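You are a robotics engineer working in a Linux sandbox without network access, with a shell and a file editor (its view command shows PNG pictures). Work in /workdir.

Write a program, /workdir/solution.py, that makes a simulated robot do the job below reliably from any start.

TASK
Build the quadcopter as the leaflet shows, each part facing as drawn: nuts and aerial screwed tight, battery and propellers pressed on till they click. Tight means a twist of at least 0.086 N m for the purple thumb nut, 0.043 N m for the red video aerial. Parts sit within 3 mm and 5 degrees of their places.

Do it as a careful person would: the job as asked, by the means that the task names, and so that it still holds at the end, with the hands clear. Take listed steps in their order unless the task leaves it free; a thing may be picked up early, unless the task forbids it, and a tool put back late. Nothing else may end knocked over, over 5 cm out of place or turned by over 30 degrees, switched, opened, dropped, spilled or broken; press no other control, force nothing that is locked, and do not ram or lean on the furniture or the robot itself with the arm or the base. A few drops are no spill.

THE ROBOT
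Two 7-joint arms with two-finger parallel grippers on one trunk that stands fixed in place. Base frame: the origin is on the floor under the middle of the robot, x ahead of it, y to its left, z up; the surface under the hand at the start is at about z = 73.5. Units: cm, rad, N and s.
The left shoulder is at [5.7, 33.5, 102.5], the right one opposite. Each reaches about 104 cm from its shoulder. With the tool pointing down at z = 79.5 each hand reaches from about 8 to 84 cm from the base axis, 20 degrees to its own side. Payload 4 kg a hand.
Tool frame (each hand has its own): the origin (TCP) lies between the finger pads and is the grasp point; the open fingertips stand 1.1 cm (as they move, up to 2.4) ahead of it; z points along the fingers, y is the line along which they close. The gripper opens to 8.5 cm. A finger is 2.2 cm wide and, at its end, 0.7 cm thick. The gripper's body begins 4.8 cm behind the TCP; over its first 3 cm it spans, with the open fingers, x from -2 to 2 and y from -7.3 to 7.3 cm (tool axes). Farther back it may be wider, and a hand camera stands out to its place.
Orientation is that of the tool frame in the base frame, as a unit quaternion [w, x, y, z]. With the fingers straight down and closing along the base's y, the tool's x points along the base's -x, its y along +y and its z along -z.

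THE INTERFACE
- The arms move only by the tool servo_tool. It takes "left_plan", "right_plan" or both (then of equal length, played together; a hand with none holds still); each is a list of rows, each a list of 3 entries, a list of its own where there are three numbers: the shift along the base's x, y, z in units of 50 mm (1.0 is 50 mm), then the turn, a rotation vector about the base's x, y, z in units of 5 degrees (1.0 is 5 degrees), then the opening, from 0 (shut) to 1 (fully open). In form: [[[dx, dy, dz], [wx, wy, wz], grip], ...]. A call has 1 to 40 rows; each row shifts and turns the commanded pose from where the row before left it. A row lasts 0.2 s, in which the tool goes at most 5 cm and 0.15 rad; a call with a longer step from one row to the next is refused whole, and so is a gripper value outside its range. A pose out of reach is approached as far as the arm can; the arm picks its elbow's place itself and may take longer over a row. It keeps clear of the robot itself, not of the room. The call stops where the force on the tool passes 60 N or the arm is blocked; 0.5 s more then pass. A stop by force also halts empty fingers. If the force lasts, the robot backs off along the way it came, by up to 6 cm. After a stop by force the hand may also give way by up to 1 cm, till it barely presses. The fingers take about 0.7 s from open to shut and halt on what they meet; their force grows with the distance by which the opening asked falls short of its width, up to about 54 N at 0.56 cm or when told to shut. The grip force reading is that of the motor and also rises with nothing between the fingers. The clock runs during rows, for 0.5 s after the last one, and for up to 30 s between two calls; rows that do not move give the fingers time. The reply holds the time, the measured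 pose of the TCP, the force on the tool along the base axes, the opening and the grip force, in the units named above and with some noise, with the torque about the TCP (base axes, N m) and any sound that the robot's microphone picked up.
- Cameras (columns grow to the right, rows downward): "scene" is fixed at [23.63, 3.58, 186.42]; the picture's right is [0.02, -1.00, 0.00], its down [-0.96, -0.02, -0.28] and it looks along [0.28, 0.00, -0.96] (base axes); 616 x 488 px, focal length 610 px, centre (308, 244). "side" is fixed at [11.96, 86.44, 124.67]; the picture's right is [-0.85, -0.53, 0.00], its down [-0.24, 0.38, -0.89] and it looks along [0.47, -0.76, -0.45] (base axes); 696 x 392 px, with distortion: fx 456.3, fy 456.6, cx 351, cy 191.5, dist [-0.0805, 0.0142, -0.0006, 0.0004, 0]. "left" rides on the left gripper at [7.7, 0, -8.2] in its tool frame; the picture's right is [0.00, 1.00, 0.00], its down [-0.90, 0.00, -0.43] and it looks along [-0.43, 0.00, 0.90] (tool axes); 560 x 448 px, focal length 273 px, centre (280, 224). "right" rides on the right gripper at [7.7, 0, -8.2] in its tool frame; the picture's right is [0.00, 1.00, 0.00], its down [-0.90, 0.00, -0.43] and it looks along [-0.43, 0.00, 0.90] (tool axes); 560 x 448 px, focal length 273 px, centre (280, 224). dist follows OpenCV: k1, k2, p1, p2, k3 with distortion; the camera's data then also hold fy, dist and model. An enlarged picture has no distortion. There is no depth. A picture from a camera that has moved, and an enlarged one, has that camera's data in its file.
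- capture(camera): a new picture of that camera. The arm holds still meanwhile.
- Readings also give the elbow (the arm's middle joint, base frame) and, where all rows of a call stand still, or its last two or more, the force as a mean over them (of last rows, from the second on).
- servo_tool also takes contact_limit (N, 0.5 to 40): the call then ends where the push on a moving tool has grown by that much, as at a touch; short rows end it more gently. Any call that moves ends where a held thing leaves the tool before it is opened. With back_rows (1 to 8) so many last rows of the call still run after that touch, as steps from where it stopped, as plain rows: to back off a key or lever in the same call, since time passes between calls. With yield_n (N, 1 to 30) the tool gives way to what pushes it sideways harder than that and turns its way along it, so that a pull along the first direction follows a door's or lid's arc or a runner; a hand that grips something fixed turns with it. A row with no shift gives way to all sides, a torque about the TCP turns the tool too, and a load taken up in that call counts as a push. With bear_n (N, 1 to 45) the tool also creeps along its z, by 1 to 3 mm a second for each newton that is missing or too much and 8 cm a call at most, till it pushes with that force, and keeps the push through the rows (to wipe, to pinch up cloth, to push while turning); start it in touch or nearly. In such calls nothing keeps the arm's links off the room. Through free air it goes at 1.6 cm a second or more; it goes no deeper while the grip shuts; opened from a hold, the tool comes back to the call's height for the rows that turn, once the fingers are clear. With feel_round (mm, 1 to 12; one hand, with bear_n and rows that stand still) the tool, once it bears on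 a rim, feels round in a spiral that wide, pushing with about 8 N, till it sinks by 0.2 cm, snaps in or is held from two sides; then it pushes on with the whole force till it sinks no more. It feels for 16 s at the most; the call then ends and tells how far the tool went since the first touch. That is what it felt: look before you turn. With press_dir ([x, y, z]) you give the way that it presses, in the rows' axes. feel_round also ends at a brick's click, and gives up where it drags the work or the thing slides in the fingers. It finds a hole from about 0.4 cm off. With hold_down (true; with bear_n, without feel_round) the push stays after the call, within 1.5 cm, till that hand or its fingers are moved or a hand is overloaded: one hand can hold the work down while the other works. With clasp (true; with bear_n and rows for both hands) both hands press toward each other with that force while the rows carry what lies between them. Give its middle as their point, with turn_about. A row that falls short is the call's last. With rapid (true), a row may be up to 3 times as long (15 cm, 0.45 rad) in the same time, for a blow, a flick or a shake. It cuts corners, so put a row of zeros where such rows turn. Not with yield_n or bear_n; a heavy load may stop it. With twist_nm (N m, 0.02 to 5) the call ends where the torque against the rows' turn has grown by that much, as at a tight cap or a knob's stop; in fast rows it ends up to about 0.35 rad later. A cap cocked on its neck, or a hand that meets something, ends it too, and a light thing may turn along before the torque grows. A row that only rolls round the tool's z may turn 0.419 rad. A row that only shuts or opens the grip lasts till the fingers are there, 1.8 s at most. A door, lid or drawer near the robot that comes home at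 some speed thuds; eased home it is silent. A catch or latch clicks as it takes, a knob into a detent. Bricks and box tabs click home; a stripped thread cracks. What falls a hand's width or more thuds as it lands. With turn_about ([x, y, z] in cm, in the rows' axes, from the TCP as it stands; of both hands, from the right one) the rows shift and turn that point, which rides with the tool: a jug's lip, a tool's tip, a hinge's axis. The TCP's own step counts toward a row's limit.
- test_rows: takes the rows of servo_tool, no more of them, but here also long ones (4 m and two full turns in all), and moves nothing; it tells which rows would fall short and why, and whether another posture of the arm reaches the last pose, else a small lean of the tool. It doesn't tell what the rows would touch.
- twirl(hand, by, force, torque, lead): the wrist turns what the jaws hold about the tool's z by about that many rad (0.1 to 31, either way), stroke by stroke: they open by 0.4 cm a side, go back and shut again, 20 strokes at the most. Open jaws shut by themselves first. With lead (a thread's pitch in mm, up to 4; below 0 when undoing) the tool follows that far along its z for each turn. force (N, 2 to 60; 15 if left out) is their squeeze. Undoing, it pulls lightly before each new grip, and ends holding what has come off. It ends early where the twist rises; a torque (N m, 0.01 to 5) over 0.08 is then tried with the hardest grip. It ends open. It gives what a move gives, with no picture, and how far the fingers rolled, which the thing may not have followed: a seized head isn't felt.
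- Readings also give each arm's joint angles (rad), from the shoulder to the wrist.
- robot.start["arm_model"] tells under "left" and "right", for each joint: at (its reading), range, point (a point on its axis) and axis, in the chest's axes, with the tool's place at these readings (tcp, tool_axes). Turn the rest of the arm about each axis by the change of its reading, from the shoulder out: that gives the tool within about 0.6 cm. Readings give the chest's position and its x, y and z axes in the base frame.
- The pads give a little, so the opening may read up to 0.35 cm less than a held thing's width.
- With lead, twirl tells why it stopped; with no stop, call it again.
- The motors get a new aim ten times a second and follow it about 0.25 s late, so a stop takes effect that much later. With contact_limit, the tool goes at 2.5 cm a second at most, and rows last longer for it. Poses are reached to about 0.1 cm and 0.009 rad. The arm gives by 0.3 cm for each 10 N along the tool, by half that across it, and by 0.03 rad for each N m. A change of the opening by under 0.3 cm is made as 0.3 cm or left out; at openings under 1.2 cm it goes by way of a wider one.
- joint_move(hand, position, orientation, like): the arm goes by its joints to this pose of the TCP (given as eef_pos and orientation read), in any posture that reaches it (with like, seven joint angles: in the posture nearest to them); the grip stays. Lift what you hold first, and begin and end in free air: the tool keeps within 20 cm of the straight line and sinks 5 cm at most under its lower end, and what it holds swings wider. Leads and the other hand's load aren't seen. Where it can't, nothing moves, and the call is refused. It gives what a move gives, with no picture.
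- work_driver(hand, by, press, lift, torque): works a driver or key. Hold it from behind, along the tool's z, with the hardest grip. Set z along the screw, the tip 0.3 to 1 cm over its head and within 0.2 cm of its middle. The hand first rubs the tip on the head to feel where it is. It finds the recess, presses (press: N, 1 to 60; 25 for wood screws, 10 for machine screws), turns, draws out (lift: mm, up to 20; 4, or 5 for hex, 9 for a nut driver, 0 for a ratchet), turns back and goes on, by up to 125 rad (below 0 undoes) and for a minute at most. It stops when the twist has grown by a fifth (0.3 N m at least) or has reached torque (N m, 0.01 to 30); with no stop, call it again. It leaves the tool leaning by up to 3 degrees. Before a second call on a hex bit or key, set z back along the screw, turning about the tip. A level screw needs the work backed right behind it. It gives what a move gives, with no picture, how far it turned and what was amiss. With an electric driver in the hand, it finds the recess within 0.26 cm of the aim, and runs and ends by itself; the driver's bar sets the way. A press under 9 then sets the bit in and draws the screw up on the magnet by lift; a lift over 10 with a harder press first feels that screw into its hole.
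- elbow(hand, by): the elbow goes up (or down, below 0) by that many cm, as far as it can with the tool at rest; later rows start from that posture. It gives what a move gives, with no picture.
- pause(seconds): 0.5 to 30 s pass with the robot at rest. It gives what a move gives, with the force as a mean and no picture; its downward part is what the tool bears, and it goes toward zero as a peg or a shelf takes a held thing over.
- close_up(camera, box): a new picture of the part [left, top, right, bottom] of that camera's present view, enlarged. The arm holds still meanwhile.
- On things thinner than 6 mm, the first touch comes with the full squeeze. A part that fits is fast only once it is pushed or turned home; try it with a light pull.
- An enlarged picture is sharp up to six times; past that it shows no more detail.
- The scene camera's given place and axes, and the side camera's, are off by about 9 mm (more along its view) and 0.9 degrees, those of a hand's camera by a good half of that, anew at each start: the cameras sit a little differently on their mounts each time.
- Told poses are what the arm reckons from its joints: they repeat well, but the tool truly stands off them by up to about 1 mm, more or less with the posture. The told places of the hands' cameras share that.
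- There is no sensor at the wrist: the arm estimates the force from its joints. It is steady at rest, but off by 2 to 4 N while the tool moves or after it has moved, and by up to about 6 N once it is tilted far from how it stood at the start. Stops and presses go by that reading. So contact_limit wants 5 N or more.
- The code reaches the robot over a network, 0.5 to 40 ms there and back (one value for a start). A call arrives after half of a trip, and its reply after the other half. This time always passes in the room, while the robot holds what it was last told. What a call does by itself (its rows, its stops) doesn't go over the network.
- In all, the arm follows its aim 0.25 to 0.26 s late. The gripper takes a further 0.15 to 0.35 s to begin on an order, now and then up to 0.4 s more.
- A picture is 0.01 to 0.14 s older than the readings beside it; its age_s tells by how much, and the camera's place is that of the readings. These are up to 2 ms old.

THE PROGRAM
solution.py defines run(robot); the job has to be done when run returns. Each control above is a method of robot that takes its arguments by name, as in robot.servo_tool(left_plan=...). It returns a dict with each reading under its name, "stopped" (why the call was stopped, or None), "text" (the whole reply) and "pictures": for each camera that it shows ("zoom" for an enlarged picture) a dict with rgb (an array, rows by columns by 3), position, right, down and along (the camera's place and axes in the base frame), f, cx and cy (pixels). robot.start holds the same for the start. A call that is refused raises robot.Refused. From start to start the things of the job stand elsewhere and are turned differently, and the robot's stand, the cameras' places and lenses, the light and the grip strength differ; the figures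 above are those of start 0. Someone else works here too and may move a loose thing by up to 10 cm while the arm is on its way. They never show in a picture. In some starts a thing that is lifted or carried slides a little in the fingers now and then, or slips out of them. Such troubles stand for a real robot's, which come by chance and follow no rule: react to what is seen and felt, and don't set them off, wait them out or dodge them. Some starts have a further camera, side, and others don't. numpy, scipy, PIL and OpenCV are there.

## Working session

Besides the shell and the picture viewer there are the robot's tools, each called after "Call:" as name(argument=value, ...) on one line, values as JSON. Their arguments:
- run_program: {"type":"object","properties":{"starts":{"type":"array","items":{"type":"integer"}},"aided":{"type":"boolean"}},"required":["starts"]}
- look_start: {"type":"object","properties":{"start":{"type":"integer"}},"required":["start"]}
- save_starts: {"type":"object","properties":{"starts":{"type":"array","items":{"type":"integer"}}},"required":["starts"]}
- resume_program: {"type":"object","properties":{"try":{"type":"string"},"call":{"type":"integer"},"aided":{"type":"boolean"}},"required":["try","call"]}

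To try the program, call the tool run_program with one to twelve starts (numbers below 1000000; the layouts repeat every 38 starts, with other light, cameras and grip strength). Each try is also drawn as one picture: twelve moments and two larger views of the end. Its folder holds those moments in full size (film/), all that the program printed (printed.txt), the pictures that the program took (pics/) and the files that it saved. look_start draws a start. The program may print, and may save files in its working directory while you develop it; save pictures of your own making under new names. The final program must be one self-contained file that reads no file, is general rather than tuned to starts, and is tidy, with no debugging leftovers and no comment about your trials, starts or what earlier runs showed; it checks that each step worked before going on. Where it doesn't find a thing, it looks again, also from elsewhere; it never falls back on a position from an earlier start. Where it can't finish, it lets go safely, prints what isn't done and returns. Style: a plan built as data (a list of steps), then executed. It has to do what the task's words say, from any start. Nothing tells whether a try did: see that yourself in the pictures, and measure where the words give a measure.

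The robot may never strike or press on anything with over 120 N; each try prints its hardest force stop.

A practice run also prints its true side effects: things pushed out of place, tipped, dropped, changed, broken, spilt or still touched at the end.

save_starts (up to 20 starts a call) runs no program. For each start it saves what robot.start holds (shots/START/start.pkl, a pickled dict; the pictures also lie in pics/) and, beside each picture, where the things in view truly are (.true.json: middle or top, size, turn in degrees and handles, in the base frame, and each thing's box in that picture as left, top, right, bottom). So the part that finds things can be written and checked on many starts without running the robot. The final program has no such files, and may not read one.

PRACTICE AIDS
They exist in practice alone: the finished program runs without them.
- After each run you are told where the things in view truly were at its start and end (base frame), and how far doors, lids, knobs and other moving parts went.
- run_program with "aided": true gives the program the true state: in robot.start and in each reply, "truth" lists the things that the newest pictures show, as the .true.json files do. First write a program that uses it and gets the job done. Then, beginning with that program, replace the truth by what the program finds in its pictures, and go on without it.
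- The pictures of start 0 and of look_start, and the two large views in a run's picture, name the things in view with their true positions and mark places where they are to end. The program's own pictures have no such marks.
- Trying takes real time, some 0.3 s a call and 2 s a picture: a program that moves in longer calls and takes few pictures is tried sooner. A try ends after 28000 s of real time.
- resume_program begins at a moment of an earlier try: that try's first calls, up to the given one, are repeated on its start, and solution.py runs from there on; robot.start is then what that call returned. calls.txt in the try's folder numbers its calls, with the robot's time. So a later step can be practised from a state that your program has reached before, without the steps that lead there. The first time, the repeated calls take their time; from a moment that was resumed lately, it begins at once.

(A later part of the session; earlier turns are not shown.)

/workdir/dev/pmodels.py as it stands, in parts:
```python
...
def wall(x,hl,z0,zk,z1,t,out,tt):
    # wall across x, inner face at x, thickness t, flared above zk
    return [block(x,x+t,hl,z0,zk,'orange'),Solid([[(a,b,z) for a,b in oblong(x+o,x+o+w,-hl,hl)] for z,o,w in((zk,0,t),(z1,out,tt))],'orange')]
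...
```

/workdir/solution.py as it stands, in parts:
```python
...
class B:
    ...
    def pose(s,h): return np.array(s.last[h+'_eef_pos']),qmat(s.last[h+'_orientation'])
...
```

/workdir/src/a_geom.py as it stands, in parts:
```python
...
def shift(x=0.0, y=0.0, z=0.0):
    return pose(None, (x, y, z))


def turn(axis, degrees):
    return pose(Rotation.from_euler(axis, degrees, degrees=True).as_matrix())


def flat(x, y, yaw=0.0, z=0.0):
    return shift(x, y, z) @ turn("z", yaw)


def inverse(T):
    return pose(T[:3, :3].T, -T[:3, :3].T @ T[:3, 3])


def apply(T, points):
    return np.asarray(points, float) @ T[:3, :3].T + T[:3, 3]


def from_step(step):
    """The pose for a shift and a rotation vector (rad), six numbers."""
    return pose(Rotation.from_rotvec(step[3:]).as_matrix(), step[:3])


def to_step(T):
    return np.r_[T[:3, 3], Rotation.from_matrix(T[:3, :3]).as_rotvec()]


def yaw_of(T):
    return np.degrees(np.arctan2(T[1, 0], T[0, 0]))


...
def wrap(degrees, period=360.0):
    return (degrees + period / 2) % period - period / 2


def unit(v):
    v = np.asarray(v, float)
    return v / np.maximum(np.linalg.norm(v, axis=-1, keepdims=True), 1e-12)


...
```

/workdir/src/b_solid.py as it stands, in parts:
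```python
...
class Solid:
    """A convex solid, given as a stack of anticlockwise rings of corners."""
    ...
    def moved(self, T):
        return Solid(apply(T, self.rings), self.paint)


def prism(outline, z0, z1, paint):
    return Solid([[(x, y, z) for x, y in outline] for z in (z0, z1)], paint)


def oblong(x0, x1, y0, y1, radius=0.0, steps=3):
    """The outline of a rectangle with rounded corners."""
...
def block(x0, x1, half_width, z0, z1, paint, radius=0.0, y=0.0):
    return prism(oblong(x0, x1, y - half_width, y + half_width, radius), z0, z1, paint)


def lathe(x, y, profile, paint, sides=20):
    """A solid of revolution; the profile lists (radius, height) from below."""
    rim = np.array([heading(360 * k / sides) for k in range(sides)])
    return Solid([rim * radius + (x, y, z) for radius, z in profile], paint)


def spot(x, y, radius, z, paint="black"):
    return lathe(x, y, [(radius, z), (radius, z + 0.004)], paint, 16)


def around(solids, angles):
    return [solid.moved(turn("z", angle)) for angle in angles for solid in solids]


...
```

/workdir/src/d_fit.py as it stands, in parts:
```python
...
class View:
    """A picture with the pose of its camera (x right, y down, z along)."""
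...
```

View /workdir/dev/m.png

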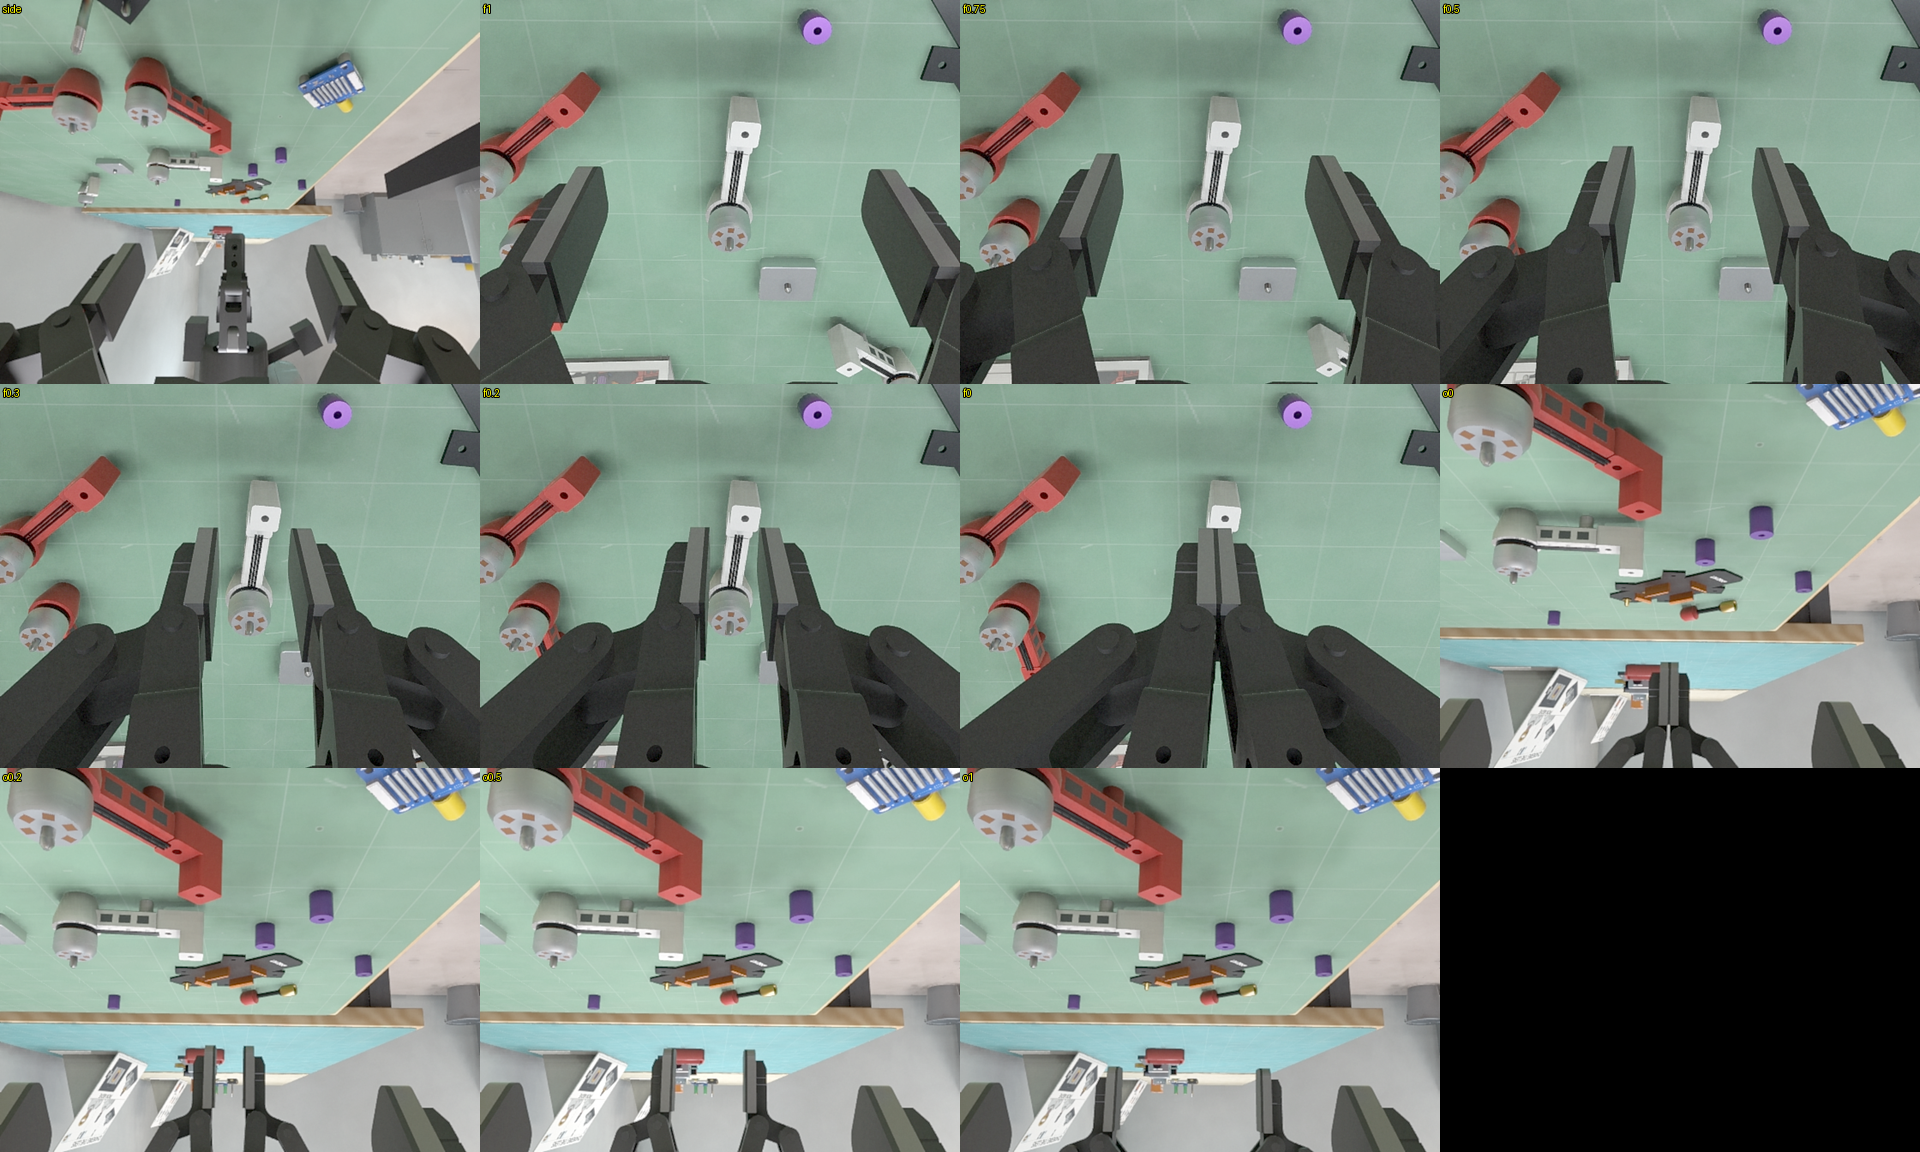

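```bash
cd /workdir
cat > src/c_parts.py <<'E'
# ----------------------------------------------------------------------------
# The parts. Each has x toward the drone's nose, z up and z = 0 at its foot.
# ----------------------------------------------------------------------------

CORNERS = (45, 135, 225, 315)
POST, STUD, PIN, MOTOR = 2.157, 4.8, 6.4, 7.7
DECK, ROOF, BELL = 0.8, 3.8, 4.12


def plate(tab_end, z0, z1):
    body = [(8.0, 1.4), (7.3, 2.1), (-7.0, 2.1), (-7.7, 1.4), (-7.7, -1.4), (-7.0, -2.1), (7.3, -2.1), (8.0, -1.4)]
    return [prism(body, z0, z1, "black"), block(-2.6, 2.6, 3.3, z0, z1, "black"),
            *around([block(3, tab_end, 1.1, z0, z1, "black")], CORNERS)]


def peg(x, radius, z0, z1, paint, cone=0.3):
    return lathe(x, 0, [(radius, z0), (radius, z1 - cone), (0.45 * radius, z1)], paint, 12)


def rails(x, half_length, z0, z1, angles):
    """Orange walls whose inner face, at x, is bevelled along the top."""
    rings = [[(a, b, z) for a, b in oblong(x + bevel, x + 0.32, -half_length, half_length)]
             for z, bevel in ((z0, 0), (z1 - 0.17, 0), (z1, 0.17))]
    return around([Solid(rings, "orange")], angles)


def bottom_plate():
    seat = rails(1.03, 1.55, DECK, 1.6, (0, 180)) + rails(1.23, 1.33, DECK, 1.6, (90, 270))
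    pegs = [peg(STUD, 0.2, DECK, 5.38, "steel"), peg(PIN, 0.19, DECK, 1.6, "steel"), peg(POST, 0.14, DECK, 3.4, "brass")]
    return plate(7.1, 0.5, DECK) + around(pegs, CORNERS) + [wall.moved(shift(6.4)) for wall in seat]


def top_plate():
    return [*plate(5.7, 0, 0.28), *around([spot(STUD, 0, 0.24, 0.28, "unsure")], CORNERS),
            *rails(3.64, 1.2, 0.28, 0.97, (0, 180)), *rails(1.79, 1.6, 0.28, 1.28, (90, 270)),
            *[block(-3.2, -2.4, 0.26, 0.28, 0.29, "brass", y=y) for y in (-0.6, 0.6)],
            lathe(0, 0, [(0.56, 0.28), (0.56, 0.48)], "brass", 6).moved(flat(-6.4, 0, 30)),
            peg(-6.4, 0.3, 0.48, 1.19, "brass", 0.2)]


def board(paint):
    return [block(-1.95, 1.95, 1.95, 0.72, 0.89, paint, 0.2),
            *around([spot(POST, 0, 0.18, 0.89), lathe(POST, 0, [(0.41, 0), (0.41, 0.72)], "steel", 12)], CORNERS),
            *[block(-1, 1, 0.25, z0, z1, paint, y=y) for y in (-1.7, 1.7)
              for z0, z1, paint in ((0.89, 1.11, "white"), (0.4, 0.72, "unsure"))]]


def driver_board():
    fins = [block(-1.06, 1.06, 0.095, 0.89, 1.13, "steel", y=0.362 * k) for k in range(-3, 4)]
    capacitor = lathe(0, 0, [(0.49, 1.95), (0.49, 3.6)], "yellow").moved(shift(z=0.66) @ turn("y", -90))
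    return [*board("blue"), *fins, capacitor]


def controller():
    arrow = [block(-0.91, 0, 0.31, 1.15, 1.16, "white"), prism([(0, -0.81), (0.96, 0), (0, 0.81)], 1.15, 1.16, "white")]
    return [*board("purple"), block(-1.08, 1.08, 1.08, 0.89, 1.15, "black"), *arrow]


def drone_camera():
    lens = lathe(0, 0, [(0.685, 1.0), (0.685, 2.1), (0.585, 2.2)], "black")
    return [block(-1, 1, 1.2, 0, 2.45, "white", 0.22), lens.moved(shift(z=1.6) @ turn("y", 90))]


def motor_arm(paint):
    """The origin lies under the stud's hole, and x points toward the motor."""
    windings = around([block(0.61, 1.0, 0.195, BELL, BELL + 0.01, "orange")], range(0, 360, 60))
    motor = [lathe(0, 0, [(1.13, 0), (1.6, 1.61), (1.6, 2.21)], paint),
             lathe(0, 0, [(1.35, 2.21), (1.35, 2.64)], "black"),
             lathe(0, 0, [(1.4, 2.64), (1.4, 3.74), (1.16, BELL)], "steel"),
             spot(0, 0, 1.16, BELL, "white"), peg(0, 0.255, BELL, 4.95, "steel"), *windings]
    return [block(-0.805, 0.805, 0.805, DECK, ROOF, paint, 0.22), spot(0, 0, 0.226, ROOF),
            block(0, 2.41, 0.805, DECK, 2.2, paint, 0.22), spot(PIN - STUD, 0, 0.226, 2.2),
            block(2.2, 6.7, 0.7, 0.99, 2.14, paint), block(2.2, 6.5, 0.267, 2.14, 2.31, "black"),
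            *[block(x - 0.4, x + 0.4, 0.71, 1.26, 1.86, "black") for x in (3.3, 4.5, 5.7)],
            lathe(3.2, 0, [(0.5, 0), (0.5, 0.99)], paint, 12), *[solid.moved(shift(MOTOR)) for solid in motor]]


def thumb_nut():
    return [lathe(0, 0, [(0.77, 0), (0.77, 1.79)], "purple", 24), spot(0, 0, 0.23, 1.79)]


def aerial():
    return [lathe(0, 0, [(0.555, 0), (0.655, 0.1), (0.655, 1.6)], "brass"),
            lathe(0, 0, [(0.615, 1.6), (0.3, 2.17)], "black"), lathe(0, 0, [(0.3, 2.17), (0.3, 5.0)], "black"),
            lathe(0, 0, [(0.43, 5.0), (0.895, 5.3), (0.895, 6.81), (0.59, 7.21)], "red")]


def battery():
    return [block(-2.7, 3.61, 1.755, 0, 2.97, "grey", 0.3), block(-3.61, -2.325, 1.76, 0, 2.975, "red", 0.3),
            block(-1.775, 3.26, 1.305, 2.97, 2.98, "white")]


def propeller(paint, hand):
    """The blades lean one way or the other, as hand is 1 or -1."""
    stations = [(0.6, 0.345, 0.21), (1.7, 0.58, 0.27), (2.9, 0.74, 0.26),
                (4.2, 0.68, 0.195), (5.6, 0.45, 0.1), (6.33, 0.12, 0.02)]
    rings = [[(x, side * half, 0.35 + side * hand * rise + skin) for side, skin in
              ((1, -0.03), (1, 0.03), (-1, 0.03), (-1, -0.03))] for x, half, rise in stations]
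    blade = [Solid(rings[k:k + 2], paint) for k in range(5)]
    hub = lathe(0, 0, [(0.71, 0), (0.71, 1.62), (0.53, 1.95), (0.22, 2.2)], paint)
    return [hub, *around(blade, (0, 120, 240))]


def stand():
    return [block(-2, 2, 2, 0, 0.79, "steel", 0.4), block(-1.95, 1.95, 1.95, 0.79, 0.8, "grey", 0.35),
            peg(0, 0.28, 0.8, 1.5, "steel")]


def fingertip(width):
    """How far the fingertips stand ahead of the TCP at this opening."""
    return 2.4 - 5.715 * (1 - np.sqrt(1 - (width / 11.43 - 0.103) ** 2))


def gripper(width, margin=0.0):
    """The hand's outer form in the tool frame."""
    tip, half = fingertip(width), width / 2

    def taper(*sections):
        return Solid([[(x, y, z) for x, y in oblong(x0 - margin, x1 + margin, y0 - margin, y1 + margin)]
                      for z, x0, x1, y0, y1 in sections], "unsure")

    finger = [taper((tip - 3.8, -1.1, 1.1, half, half + 0.75), (tip + margin, -1.1, 1.1, half, half + 0.75)),
              taper((tip - 3.8, -0.8, 0.8, half + 0.5, half + 1.6), (tip - 0.5, -0.8, 0.8, half + 0.5, half + 1.4)),
              taper((-7.8, -2, 2, 0.3, 5.8 + 0.35 * half), (tip - 5.4, -2, 2, 0.75 * half, half + 3.3),
                    (tip - 3.8, -1.6, 1.6, half, half + 1.8))]
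    return [*around(finger, (0, 180)), taper((-7.8, -2, 2, -4, 4), (-4.8, -2, 2, -4, 4))]


def wrist():
    """What lies behind the hand, in the tool frame: the wrist and its cameras."""
    return [lathe(0, 0, [(4.8, -36), (4.8, -7.8)], "unsure", 8), block(3, 10.8, 1.8, -12.3, -7.3, "unsure"),
            block(-6.5, 0, 2.5, -12, -6.5, "unsure"), block(0, 8.5, 4.8, -21, -15, "unsure")]


E
cat > src/e_hand.py <<'E'
# ----------------------------------------------------------------------------
# The hands: reach, motion and pictures.
# ----------------------------------------------------------------------------

DOWN = turn("y", 180)
FULL_OPENING = 8.5
CAMERA_MOUNT = pose([[0, -0.9026, -0.4305], [1, 0, 0], [0, -0.4305, 0.9026]], (7.695, 0, -8.084))
UPPER_ARM, FOREARM, WRIST = 42.1, 31.4, 31.0


class Trouble(Exception):
    """A step did not go as planned."""


def tool_at(place, yaw, lean=0.0):
    """A tool pointing down; a lean tips it away from its camera's side, which goes down."""
    return shift(*place) @ turn("z", yaw) @ turn("y", -lean) @ DOWN


def lean_and_yaw(T):
    """Split a tool's orientation into a lean (rotation vector) and a yaw."""
    axis = np.cross(-UP, T[:3, 2])
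    lean = unit(axis) * np.arctan2(np.linalg.norm(axis), -T[2, 2])
    return lean, yaw_of(from_step(np.r_[0, 0, 0, -lean]) @ T @ DOWN)


class Hand:
    def __init__(self, robot, name, readings):
        self.robot, self.name, self.readings = robot, name, readings
        self.side = 1 if name == "left" else -1
        self.shoulder = np.add(robot.start["chest position"], robot.start["arm_model"][name]["point"][1])
        self.opening = min(FULL_OPENING, self.width)
        self.correction = np.eye(4)
        self.bias = np.zeros(3)
        self.load = None

    def reading(self, key):
        return self.readings[f"{self.name}_{key}"]

    @property
    def width(self):
        return self.reading("grip_width")

    @property
    def tool(self):
        rotation = Rotation.from_quat(np.roll(self.reading("orientation"), -1)).as_matrix()
        return pose(rotation, self.reading("eef_pos") + self.bias)

    @property
    def mount(self):
        return CAMERA_MOUNT @ self.correction

    def send(self, control, **arguments):
        reply = getattr(self.robot, control)(**arguments)
        self.readings.update(reply)
        return reply

    # Reach

    def bearing(self, T):
        return np.degrees(np.arctan2(*(apply(T, (0, 0, -WRIST)) - self.shoulder)[1::-1]))

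    def posture(self, T):
        """The arm's stretch, the wrist's bend and its roll for a tool pose, with the elbow up."""
        to_wrist = apply(T, (0, 0, -WRIST)) - self.shoulder
        stretch = np.linalg.norm(to_wrist)
        ahead = to_wrist / stretch
        along = min(UPPER_ARM, (stretch ** 2 + UPPER_ARM ** 2 - FOREARM ** 2) / (2 * stretch))
        elbow = ahead * along + unit(UP - ahead * ahead[2]) * np.sqrt(UPPER_ARM ** 2 - along ** 2)
        forearm = T[:3, :3].T @ unit(to_wrist - elbow)
        return stretch, np.degrees(np.arccos(forearm[2])), np.degrees(np.arctan2(-forearm[1], forearm[0]))

    def strain(self, T):
        """How awkward a tool pose is for the arm: 0 when easy, above 1 when out of reach."""
        stretch, bend, roll = self.posture(T)
        return max(0, (stretch - 64) / 8, (36 - stretch) / 8, (bend - 100) / 14, (25 - bend) / 15,
                   (abs(roll) - 135) / 28)

    # Motion

    def route(self, start, goal):
        """Poses from start to goal, turning the way that keeps the wrist within its range."""
        (lean0, yaw0), (lean1, yaw1) = lean_and_yaw(start), lean_and_yaw(goal)
        roll0 = self.posture(start)[2]
        if np.allclose(start, self.tool, atol=1e-6):
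            measured = -self.side * np.degrees(self.reading("joint angles")[6])
            roll0 = measured + wrap(roll0 - measured)
        expected = self.posture(goal)[2] - roll0 + wrap(self.bearing(goal) - self.bearing(start))
        spin = expected + wrap(yaw1 - yaw0 - expected)
        if abs(wrap(spin)) < 10:
            spin = wrap(spin)
        way = goal[:3, 3] - start[:3, 3]
        angle = abs(spin) + np.degrees(np.linalg.norm(lean1 - lean0))
        count = max(1, int(np.ceil(max(np.linalg.norm(way) / 3.5, angle / 7.5))))
        return [from_step(np.r_[start[:3, 3] + s * way, lean0 + s * (lean1 - lean0)])
                @ turn("z", yaw0 + s * spin) @ DOWN for s in np.arange(1, count + 1) / count]

    def row(self, step=(0, 0, 0), rotation=(0, 0, 0)):
        return [[float(d) / 5 for d in step], [float(np.degrees(w)) / 5 for w in rotation],
                float(np.clip(self.opening / FULL_OPENING, 0, 1))]

    def play(self, rows, **options):
        for first in range(0, len(rows), 40):
            reply = self.send("servo_tool", **{f"{self.name}_plan": rows[first:first + 40]}, **options)
            if reply["stopped"]:
                break
        return reply

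    def go(self, *goals, **options):
        """Move through the goals; whether it got there undisturbed."""
        poses = [self.tool]
        for goal in goals:
            poses += self.route(poses[-1], goal)
        rows = [self.row(b[:3, 3] - a[:3, 3], to_step(b @ inverse(a))[3:]) for a, b in zip(poses, poses[1:])]
        return not self.play(rows, **options)["stopped"]

    def slide(self, way, stride=2.0, **options):
        """Move straight by a vector, in rows of that length."""
        count = max(1, int(np.ceil(np.linalg.norm(way) / stride)))
        return self.play([self.row(np.asarray(way) / count)] * count, **options)

    def miss(self, goal):
        """By how much the tool is off a pose, turns counted at a lever of 5 cm."""
        step = to_step(inverse(goal) @ self.tool)
        return max(np.linalg.norm(step[:3]), 5 * np.linalg.norm(step[3:]))

    def set_opening(self, width):
        self.opening = width
        self.play([self.row()])

    # Pictures

    def shoot(self, box):
        picture = self.robot.close_up(camera=self.name, box=[float(edge) for edge in box])["pictures"]["zoom"]
        view = View(picture, self.correction)
        view.tool = view.told @ inverse(CAMERA_MOUNT)
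        self.bias = view.tool[:3, 3] - self.reading("eef_pos")
        return view

    def shoot_at(self, points, margin=0.8):
        """An enlarged picture that just takes in the points."""
        lens = self.robot.start["pictures"][self.name]
        size = np.array(lens["rgb"].shape[1::-1], float)
        local = apply(inverse(self.tool @ self.mount), points)
        depth = np.maximum(local[:, 2:], 2.0)
        pixels, pad = (lens["cx"], lens["cy"]) + lens["f"] * local[:, :2] / depth, lens["f"] * margin / depth
        low, high = np.clip((pixels - pad).min(0), 0, size), np.clip((pixels + pad).max(0), 0, size)
        half = size / 2 * np.clip(((high - low) / size).max(), 1 / 6, 0.98)
        middle = np.clip((low + high) / 2, half, size - half)
        return self.shoot(np.round(np.r_[middle - half, middle + half], 1))


E
cat > dev/build.sh <<'E'
#!/bin/bash
# usage: build.sh [extra files...] -> solution.py
cd /workdir; cat src/[a-z]_*.py "$@" > solution.py; python3 -m py_compile solution.py
E
chmod +x dev/build.sh
cat > dev/x_collect.py <<'E'
import pickle
def run(robot):
    rd=dict(robot.start); L,R=Hand(robot,'left',rd),Hand(robot,'right',rd); out=[]
    def keep(v,h,tag): out.append(dict(tag=tag,hand=h.name,q=h.reading('joint angles'),pic=dict(rgb=v.rgb,position=v.told[:3,3],right=v.told[:3,0],down=v.told[:3,1],along=v.told[:3,2],f=v.f,cx=v.centre[0]+.5,cy=v.centre[1]+.5)))
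    def park(h): h.go(tool_at((40,52*h.side,108),90*h.side))
    for h in (L,R): h.go(shift(z=110-h.tool[2,3])@h.tool)
    park(R)
    for h in (L,R):
        for y in (5,29,53):
            g=tool_at((55,y*h.side,112),90*h.side); h.go(g)
            if h.miss(g)>0.3: print('miss',h.miss(g),h.reading('joint angles'),h.posture(g))
            for x in (0,280): keep(h.shoot([x,40,x+280,264]),h,'survey')
        park(h)
    lp=robot.start['truth'][0]['centre']
    g=tool_at((55,lp[1]-3,108),-30,45); R.go(g); keep(R.shoot([60,0,500,352]),R,'leaf')
    pickle.dump(out,open('views.pkl','wb'))
E
dev/build.sh dev/x_collect.py
```

```text
(no output)
```

Call:
run_program(starts=[0,2,6,12], aided=true)

```text
start 0: the program ran to its end; ended at 31 s after 26 calls; force stops 0; side effects: none; picture: runs/010_start0/film.png
truly, at the start (base frame, cm): drone bottom plate middle [61.5, -3.2, 76.2], turned -95.0 degrees; blue motor driver board middle [43.8, 8.5, 74.1], turned 43.0 degrees; purple flight controller middle [44.7, -13.0, 74.1], turned 179.0 degrees; small drone camera middle [43.8, -5.0, 74.8], turned -30.0 degrees; drone top plate middle [52.3, 39.5, 74.1], turned -50.0 degrees; red motor arm middle [56.1, 9.8, 76.0], turned -51.0 degrees; red motor arm middle [67.6, 8.4, 76.0], turned -177.0 degrees; white motor arm middle [79.9, 35.4, 76.0], turned 51.0 degrees; white motor arm middle [59.0, 22.4, 76.0], turned -5.0 degrees; purple thumb nut middle [39.8, 34.3, 74.4], turned -135.0 degrees; purple thumb nut middle [49.4, 26.7, 74.4], turned -142.0 degrees; purple thumb nut middle [67.6, 52.0, 74.4], turned -59.0 degrees; purple thumb nut middle [46.1, 20.9, 74.4], turned -92.0 degrees; red video aerial middle [48.0, 46.7, 74.3], turned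 -57.0 degrees; grey flight battery middle [77.0, -5.1, 75.0], turned 29.0 degrees; yellow propeller middle [46.3, -26.8, 74.6], turned 5.0 degrees
truly, at the end (base frame, cm): drone bottom plate middle [61.5, -3.2, 76.2], turned -95.0 degrees; blue motor driver board middle [43.8, 8.5, 74.1], turned 43.0 degrees; purple flight controller middle [44.7, -13.0, 74.1], turned 179.0 degrees; small drone camera middle [43.8, -5.0, 74.8], turned -30.0 degrees; drone top plate middle [52.3, 39.5, 74.1], turned -50.0 degrees; red motor arm middle [56.1, 9.8, 76.0], turned -51.0 degrees; red motor arm middle [67.6, 8.4, 76.0], turned -177.0 degrees; white motor arm middle [79.9, 35.4, 76.0], turned 51.0 degrees; white motor arm middle [59.0, 22.4, 76.0], turned -5.0 degrees; purple thumb nut middle [39.8, 34.3, 74.4], turned -135.0 degrees; purple thumb nut middle [49.4, 26.7, 74.4], turned -142.0 degrees; purple thumb nut middle [67.6, 52.0, 74.4], turned -59.0 degrees; purple thumb nut middle [46.1, 20.9, 74.4], turned -92.0 degrees; red video aerial middle [48.0, 46.7, 74.3], turned -57.0 degrees; grey flight battery middle [77.0, -5.1, 75.0], turned 29.0 degrees; yellow propeller middle [46.3, -26.8, 74.6], turned 5.0 degrees
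miss 49.05548898951064 [0.318, 0.991, 2.157, 1.576, -0.904, 2.049, -3.061] (np.float64(69.72032343585335), np.float64(104.04841149108518), np.float64(-59.81551776777648))
miss 27.409945388659956 [0.321, 0.993, 2.157, 1.574, -0.906, 2.051, -3.065] (np.float64(63.77682572847288), np.float64(94.43805753285496), np.float64(-84.72343119114137))
miss 15.743735626943439 [0.328, 0.993, 2.164, 1.583, -0.913, 2.044, -3.065] (np.float64(66.52851644219943), np.float64(98.10164964635959), np.float64(-111.65020172086862))

start 2: the program ran to its end; ended at 33 s after 26 calls; force stops 0; side effects: none; picture: runs/010_start2/film.png
truly, at the start (base frame, cm): drone bottom plate middle [66.7, -12.9, 76.2], turned -101.0 degrees; blue motor driver board middle [49.9, 24.6, 74.1], turned -53.0 degrees; purple flight controller middle [56.2, 0.9, 74.1], turned 7.0 degrees; small drone camera middle [53.7, -17.2, 74.8], turned -12.0 degrees; drone top plate middle [55.1, 40.0, 74.1], turned -38.0 degrees; red motor arm middle [60.4, 21.6, 76.0], turned 17.0 degrees; red motor arm middle [44.8, 7.3, 76.0], turned -36.0 degrees; white motor arm middle [75.8, 2.2, 76.0], turned -63.0 degrees; white motor arm middle [62.0, 10.3, 76.0], turned 7.0 degrees; purple thumb nut middle [77.1, 15.9, 74.4], turned 126.0 degrees; purple thumb nut middle [82.0, 28.7, 74.4], turned 123.0 degrees; purple thumb nut middle [40.3, 14.5, 74.4], turned -159.0 degrees; purple thumb nut middle [86.5, 24.2, 74.4], turned -24.0 degrees; red video aerial middle [71.1, 27.3, 74.3], turned 133.0 degrees; grey flight battery middle [75.4, -28.3, 75.0], turned -60.0 degrees; yellow propeller middle [39.6, -18.9, 74.6], turned 139.0 degrees
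truly, at the end (base frame, cm): drone bottom plate middle [66.7, -12.9, 76.2], turned -101.0 degrees; blue motor driver board middle [49.9, 24.6, 74.1], turned -53.0 degrees; purple flight controller middle [56.2, 0.9, 74.1], turned 7.0 degrees; small drone camera middle [53.7, -17.2, 74.8], turned -12.0 degrees; drone top plate middle [55.1, 40.0, 74.1], turned -38.0 degrees; red motor arm middle [60.4, 21.6, 76.0], turned 17.0 degrees; red motor arm middle [44.8, 7.3, 76.0], turned -36.0 degrees; white motor arm middle [75.8, 2.2, 76.0], turned -63.0 degrees; white motor arm middle [62.0, 10.3, 76.0], turned 7.0 degrees; purple thumb nut middle [77.1, 15.9, 74.4], turned 126.0 degrees; purple thumb nut middle [82.0, 28.7, 74.4], turned 123.0 degrees; purple thumb nut middle [40.3, 14.5, 74.4], turned -159.0 degrees; purple thumb nut middle [86.5, 24.2, 74.4], turned -24.0 degrees; red video aerial middle [71.1, 27.3, 74.3], turned 133.0 degrees; grey flight battery middle [75.4, -28.3, 75.0], turned -60.0 degrees; yellow propeller middle [39.6, -18.9, 74.6], turned 139.0 degrees
miss 48.70953294787376 [0.325, 0.991, 2.152, 1.566, -0.913, 2.053, -3.061] (np.float64(69.81837079164767), np.float64(104.28669997410164), np.float64(-59.94013820645949))
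miss 26.903040749752183 [0.328, 0.993, 2.154, 1.566, -0.915, 2.054, -3.065] (np.float64(63.90277693496582), np.float64(94.59658829851536), np.float64(-84.79822265322468))
miss 15.20545166990567 [0.326, 0.993, 2.15, 1.562, -0.916, 2.054, -3.067] (np.float64(66.66727008060252), np.float64(98.32594530380048), np.float64(-111.63661096785248))

start 6: the program ran to its end; ended at 34 s after 26 calls; force stops 0; side effects: none; picture: runs/010_start6/film.png
truly, at the start (base frame, cm): drone bottom plate middle [59.1, 11.1, 76.2], turned -87.0 degrees; blue motor driver board middle [40.4, 13.7, 74.1], turned -75.0 degrees; purple flight controller middle [49.7, -1.3, 74.1], turned -135.0 degrees; small drone camera middle [39.5, 5.7, 74.8], turned 31.0 degrees; drone top plate middle [53.1, 54.3, 74.1], turned -84.0 degrees; red motor arm middle [36.3, 27.1, 76.0], turned -87.0 degrees; red motor arm middle [42.5, 31.8, 76.0], turned -76.0 degrees; white motor arm middle [57.4, 31.2, 76.0], turned 148.0 degrees; white motor arm middle [57.3, 23.0, 76.0], turned -2.0 degrees; purple thumb nut middle [41.3, 40.6, 74.4], turned 7.0 degrees; purple thumb nut middle [81.1, 41.6, 74.4], turned -90.0 degrees; purple thumb nut middle [78.2, 36.4, 74.4], turned -4.0 degrees; purple thumb nut middle [75.5, 39.8, 74.4], turned 0.0 degrees; red video aerial middle [80.1, 32.4, 74.3], turned 46.0 degrees; grey flight battery middle [68.8, -15.2, 75.0], turned -55.0 degrees; yellow propeller middle [38.6, -15.4, 74.6], turned -155.0 degrees
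truly, at the end (base frame, cm): drone bottom plate middle [59.1, 11.1, 76.2], turned -87.0 degrees; blue motor driver board middle [40.4, 13.7, 74.1], turned -75.0 degrees; purple flight controller middle [49.7, -1.3, 74.1], turned -135.0 degrees; small drone camera middle [39.5, 5.7, 74.8], turned 31.0 degrees; drone top plate middle [53.1, 54.3, 74.1], turned -84.0 degrees; red motor arm middle [36.3, 27.1, 76.0], turned -87.0 degrees; red motor arm middle [42.5, 31.8, 76.0], turned -76.0 degrees; white motor arm middle [57.4, 31.2, 76.0], turned 148.0 degrees; white motor arm middle [57.3, 23.0, 76.0], turned -2.0 degrees; purple thumb nut middle [41.3, 40.6, 74.4], turned 7.0 degrees; purple thumb nut middle [81.1, 41.6, 74.4], turned -90.0 degrees; purple thumb nut middle [78.2, 36.4, 74.4], turned -4.0 degrees; purple thumb nut middle [75.5, 39.8, 74.4], turned 0.0 degrees; red video aerial middle [80.1, 32.4, 74.3], turned 46.0 degrees; grey flight battery middle [68.8, -15.2, 75.0], turned -55.0 degrees; yellow propeller middle [38.6, -15.4, 74.6], turned -155.0 degrees
miss 48.90413581692248 [0.319, 0.995, 2.154, 1.569, -0.909, 2.051, -3.063] (np.float64(69.37274248579193), np.float64(103.28840518843015), np.float64(-59.718657043858556))
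miss 27.05423671034527 [0.326, 0.997, 2.157, 1.571, -0.908, 2.053, -3.067] (np.float64(63.44964460105352), np.float64(94.0880193686908), np.float64(-84.84063647472972))
miss 15.467760258277373 [0.33, 0.997, 2.157, 1.573, -0.913, 2.046, -3.063] (np.float64(66.26565777233333), np.float64(97.72769011554668), np.float64(-111.96579548119382))

start 12: the program ran to its end; ended at 31 s after 26 calls; force stops 0; side effects: none; picture: runs/010_start12/film.png
truly, at the start (base frame, cm): drone bottom plate middle [54.3, -10.0, 76.2], turned -90.0 degrees; blue motor driver board middle [41.4, -1.7, 74.1], turned 172.0 degrees; purple flight controller middle [69.5, -17.2, 74.1], turned -39.0 degrees; small drone camera middle [62.4, -34.8, 74.8], turned 140.0 degrees; drone top plate middle [41.7, 33.7, 74.1], turned 154.0 degrees; red motor arm middle [38.1, 14.7, 76.0], turned 88.0 degrees; red motor arm middle [68.4, 0.1, 76.0], turned 9.0 degrees; white motor arm middle [46.9, 17.3, 76.0], turned -4.0 degrees; white motor arm middle [56.4, 3.9, 76.0], turned -94.0 degrees; purple thumb nut middle [46.5, 3.2, 74.4], turned 5.0 degrees; purple thumb nut middle [31.2, 13.4, 74.4], turned 135.0 degrees; purple thumb nut middle [64.7, 32.1, 74.4], turned -151.0 degrees; purple thumb nut middle [51.7, 10.7, 74.4], turned 91.0 degrees; red video aerial middle [35.1, -2.3, 74.3], turned 85.0 degrees; grey flight battery middle [53.1, -53.6, 75.0], turned -174.0 degrees; yellow propeller middle [41.5, -27.8, 74.6], turned 42.0 degrees
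truly, at the end (base frame, cm): drone bottom plate middle [54.3, -10.0, 76.2], turned -90.0 degrees; blue motor driver board middle [41.4, -1.7, 74.1], turned 172.0 degrees; purple flight controller middle [69.5, -17.2, 74.1], turned -39.0 degrees; small drone camera middle [62.4, -34.8, 74.8], turned 140.0 degrees; drone top plate middle [41.7, 33.7, 74.1], turned 154.0 degrees; red motor arm middle [38.1, 14.7, 76.0], turned 88.0 degrees; red motor arm middle [68.4, 0.1, 76.0], turned 9.0 degrees; white motor arm middle [46.9, 17.3, 76.0], turned -4.0 degrees; white motor arm middle [56.4, 3.9, 76.0], turned -94.0 degrees; purple thumb nut middle [46.5, 3.2, 74.4], turned 5.0 degrees; purple thumb nut middle [31.2, 13.4, 74.4], turned 135.0 degrees; purple thumb nut middle [64.7, 32.1, 74.4], turned -151.0 degrees; purple thumb nut middle [51.7, 10.7, 74.4], turned 91.0 degrees; red video aerial middle [35.1, -2.3, 74.3], turned 85.0 degrees; grey flight battery middle [53.1, -53.6, 75.0], turned -174.0 degrees; yellow propeller middle [41.5, -27.8, 74.6], turned 42.0 degrees
miss 48.92516428178856 [0.325, 0.995, 2.159, 1.576, -0.906, 2.047, -3.063] (np.float64(69.875973696257), np.float64(104.40240248466935), np.float64(-60.09411983349348))
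miss 26.970878138672287 [0.33, 0.997, 2.161, 1.578, -0.906, 2.047, -3.065] (np.float64(63.99946640402559), np.float64(94.68744235479988), np.float64(-84.91757694954906))
miss 15.511328093024549 [0.33, 0.998, 2.159, 1.573, -0.908, 2.049, -3.068] (np.float64(66.79230270023635), np.float64(98.49947274480577), np.float64(-111.66719473892682))
```

```bash
cd /workdir; sed -i 's/np.arctan2(-forearm\[1\], forearm\[0\])/np.arctan2(forearm[1], forearm[0])/' src/e_hand.py
sed -i "s/            if h.miss(g)>0.3: print('miss'.*/            if h.miss(g)>0.3 or y==5: print(round(h.miss(g),2),h.reading('joint angles'),round(h.posture(g)[2]))/" dev/x_collect.py; dev/build.sh dev/x_collect.py
```

```text
(no output)
```

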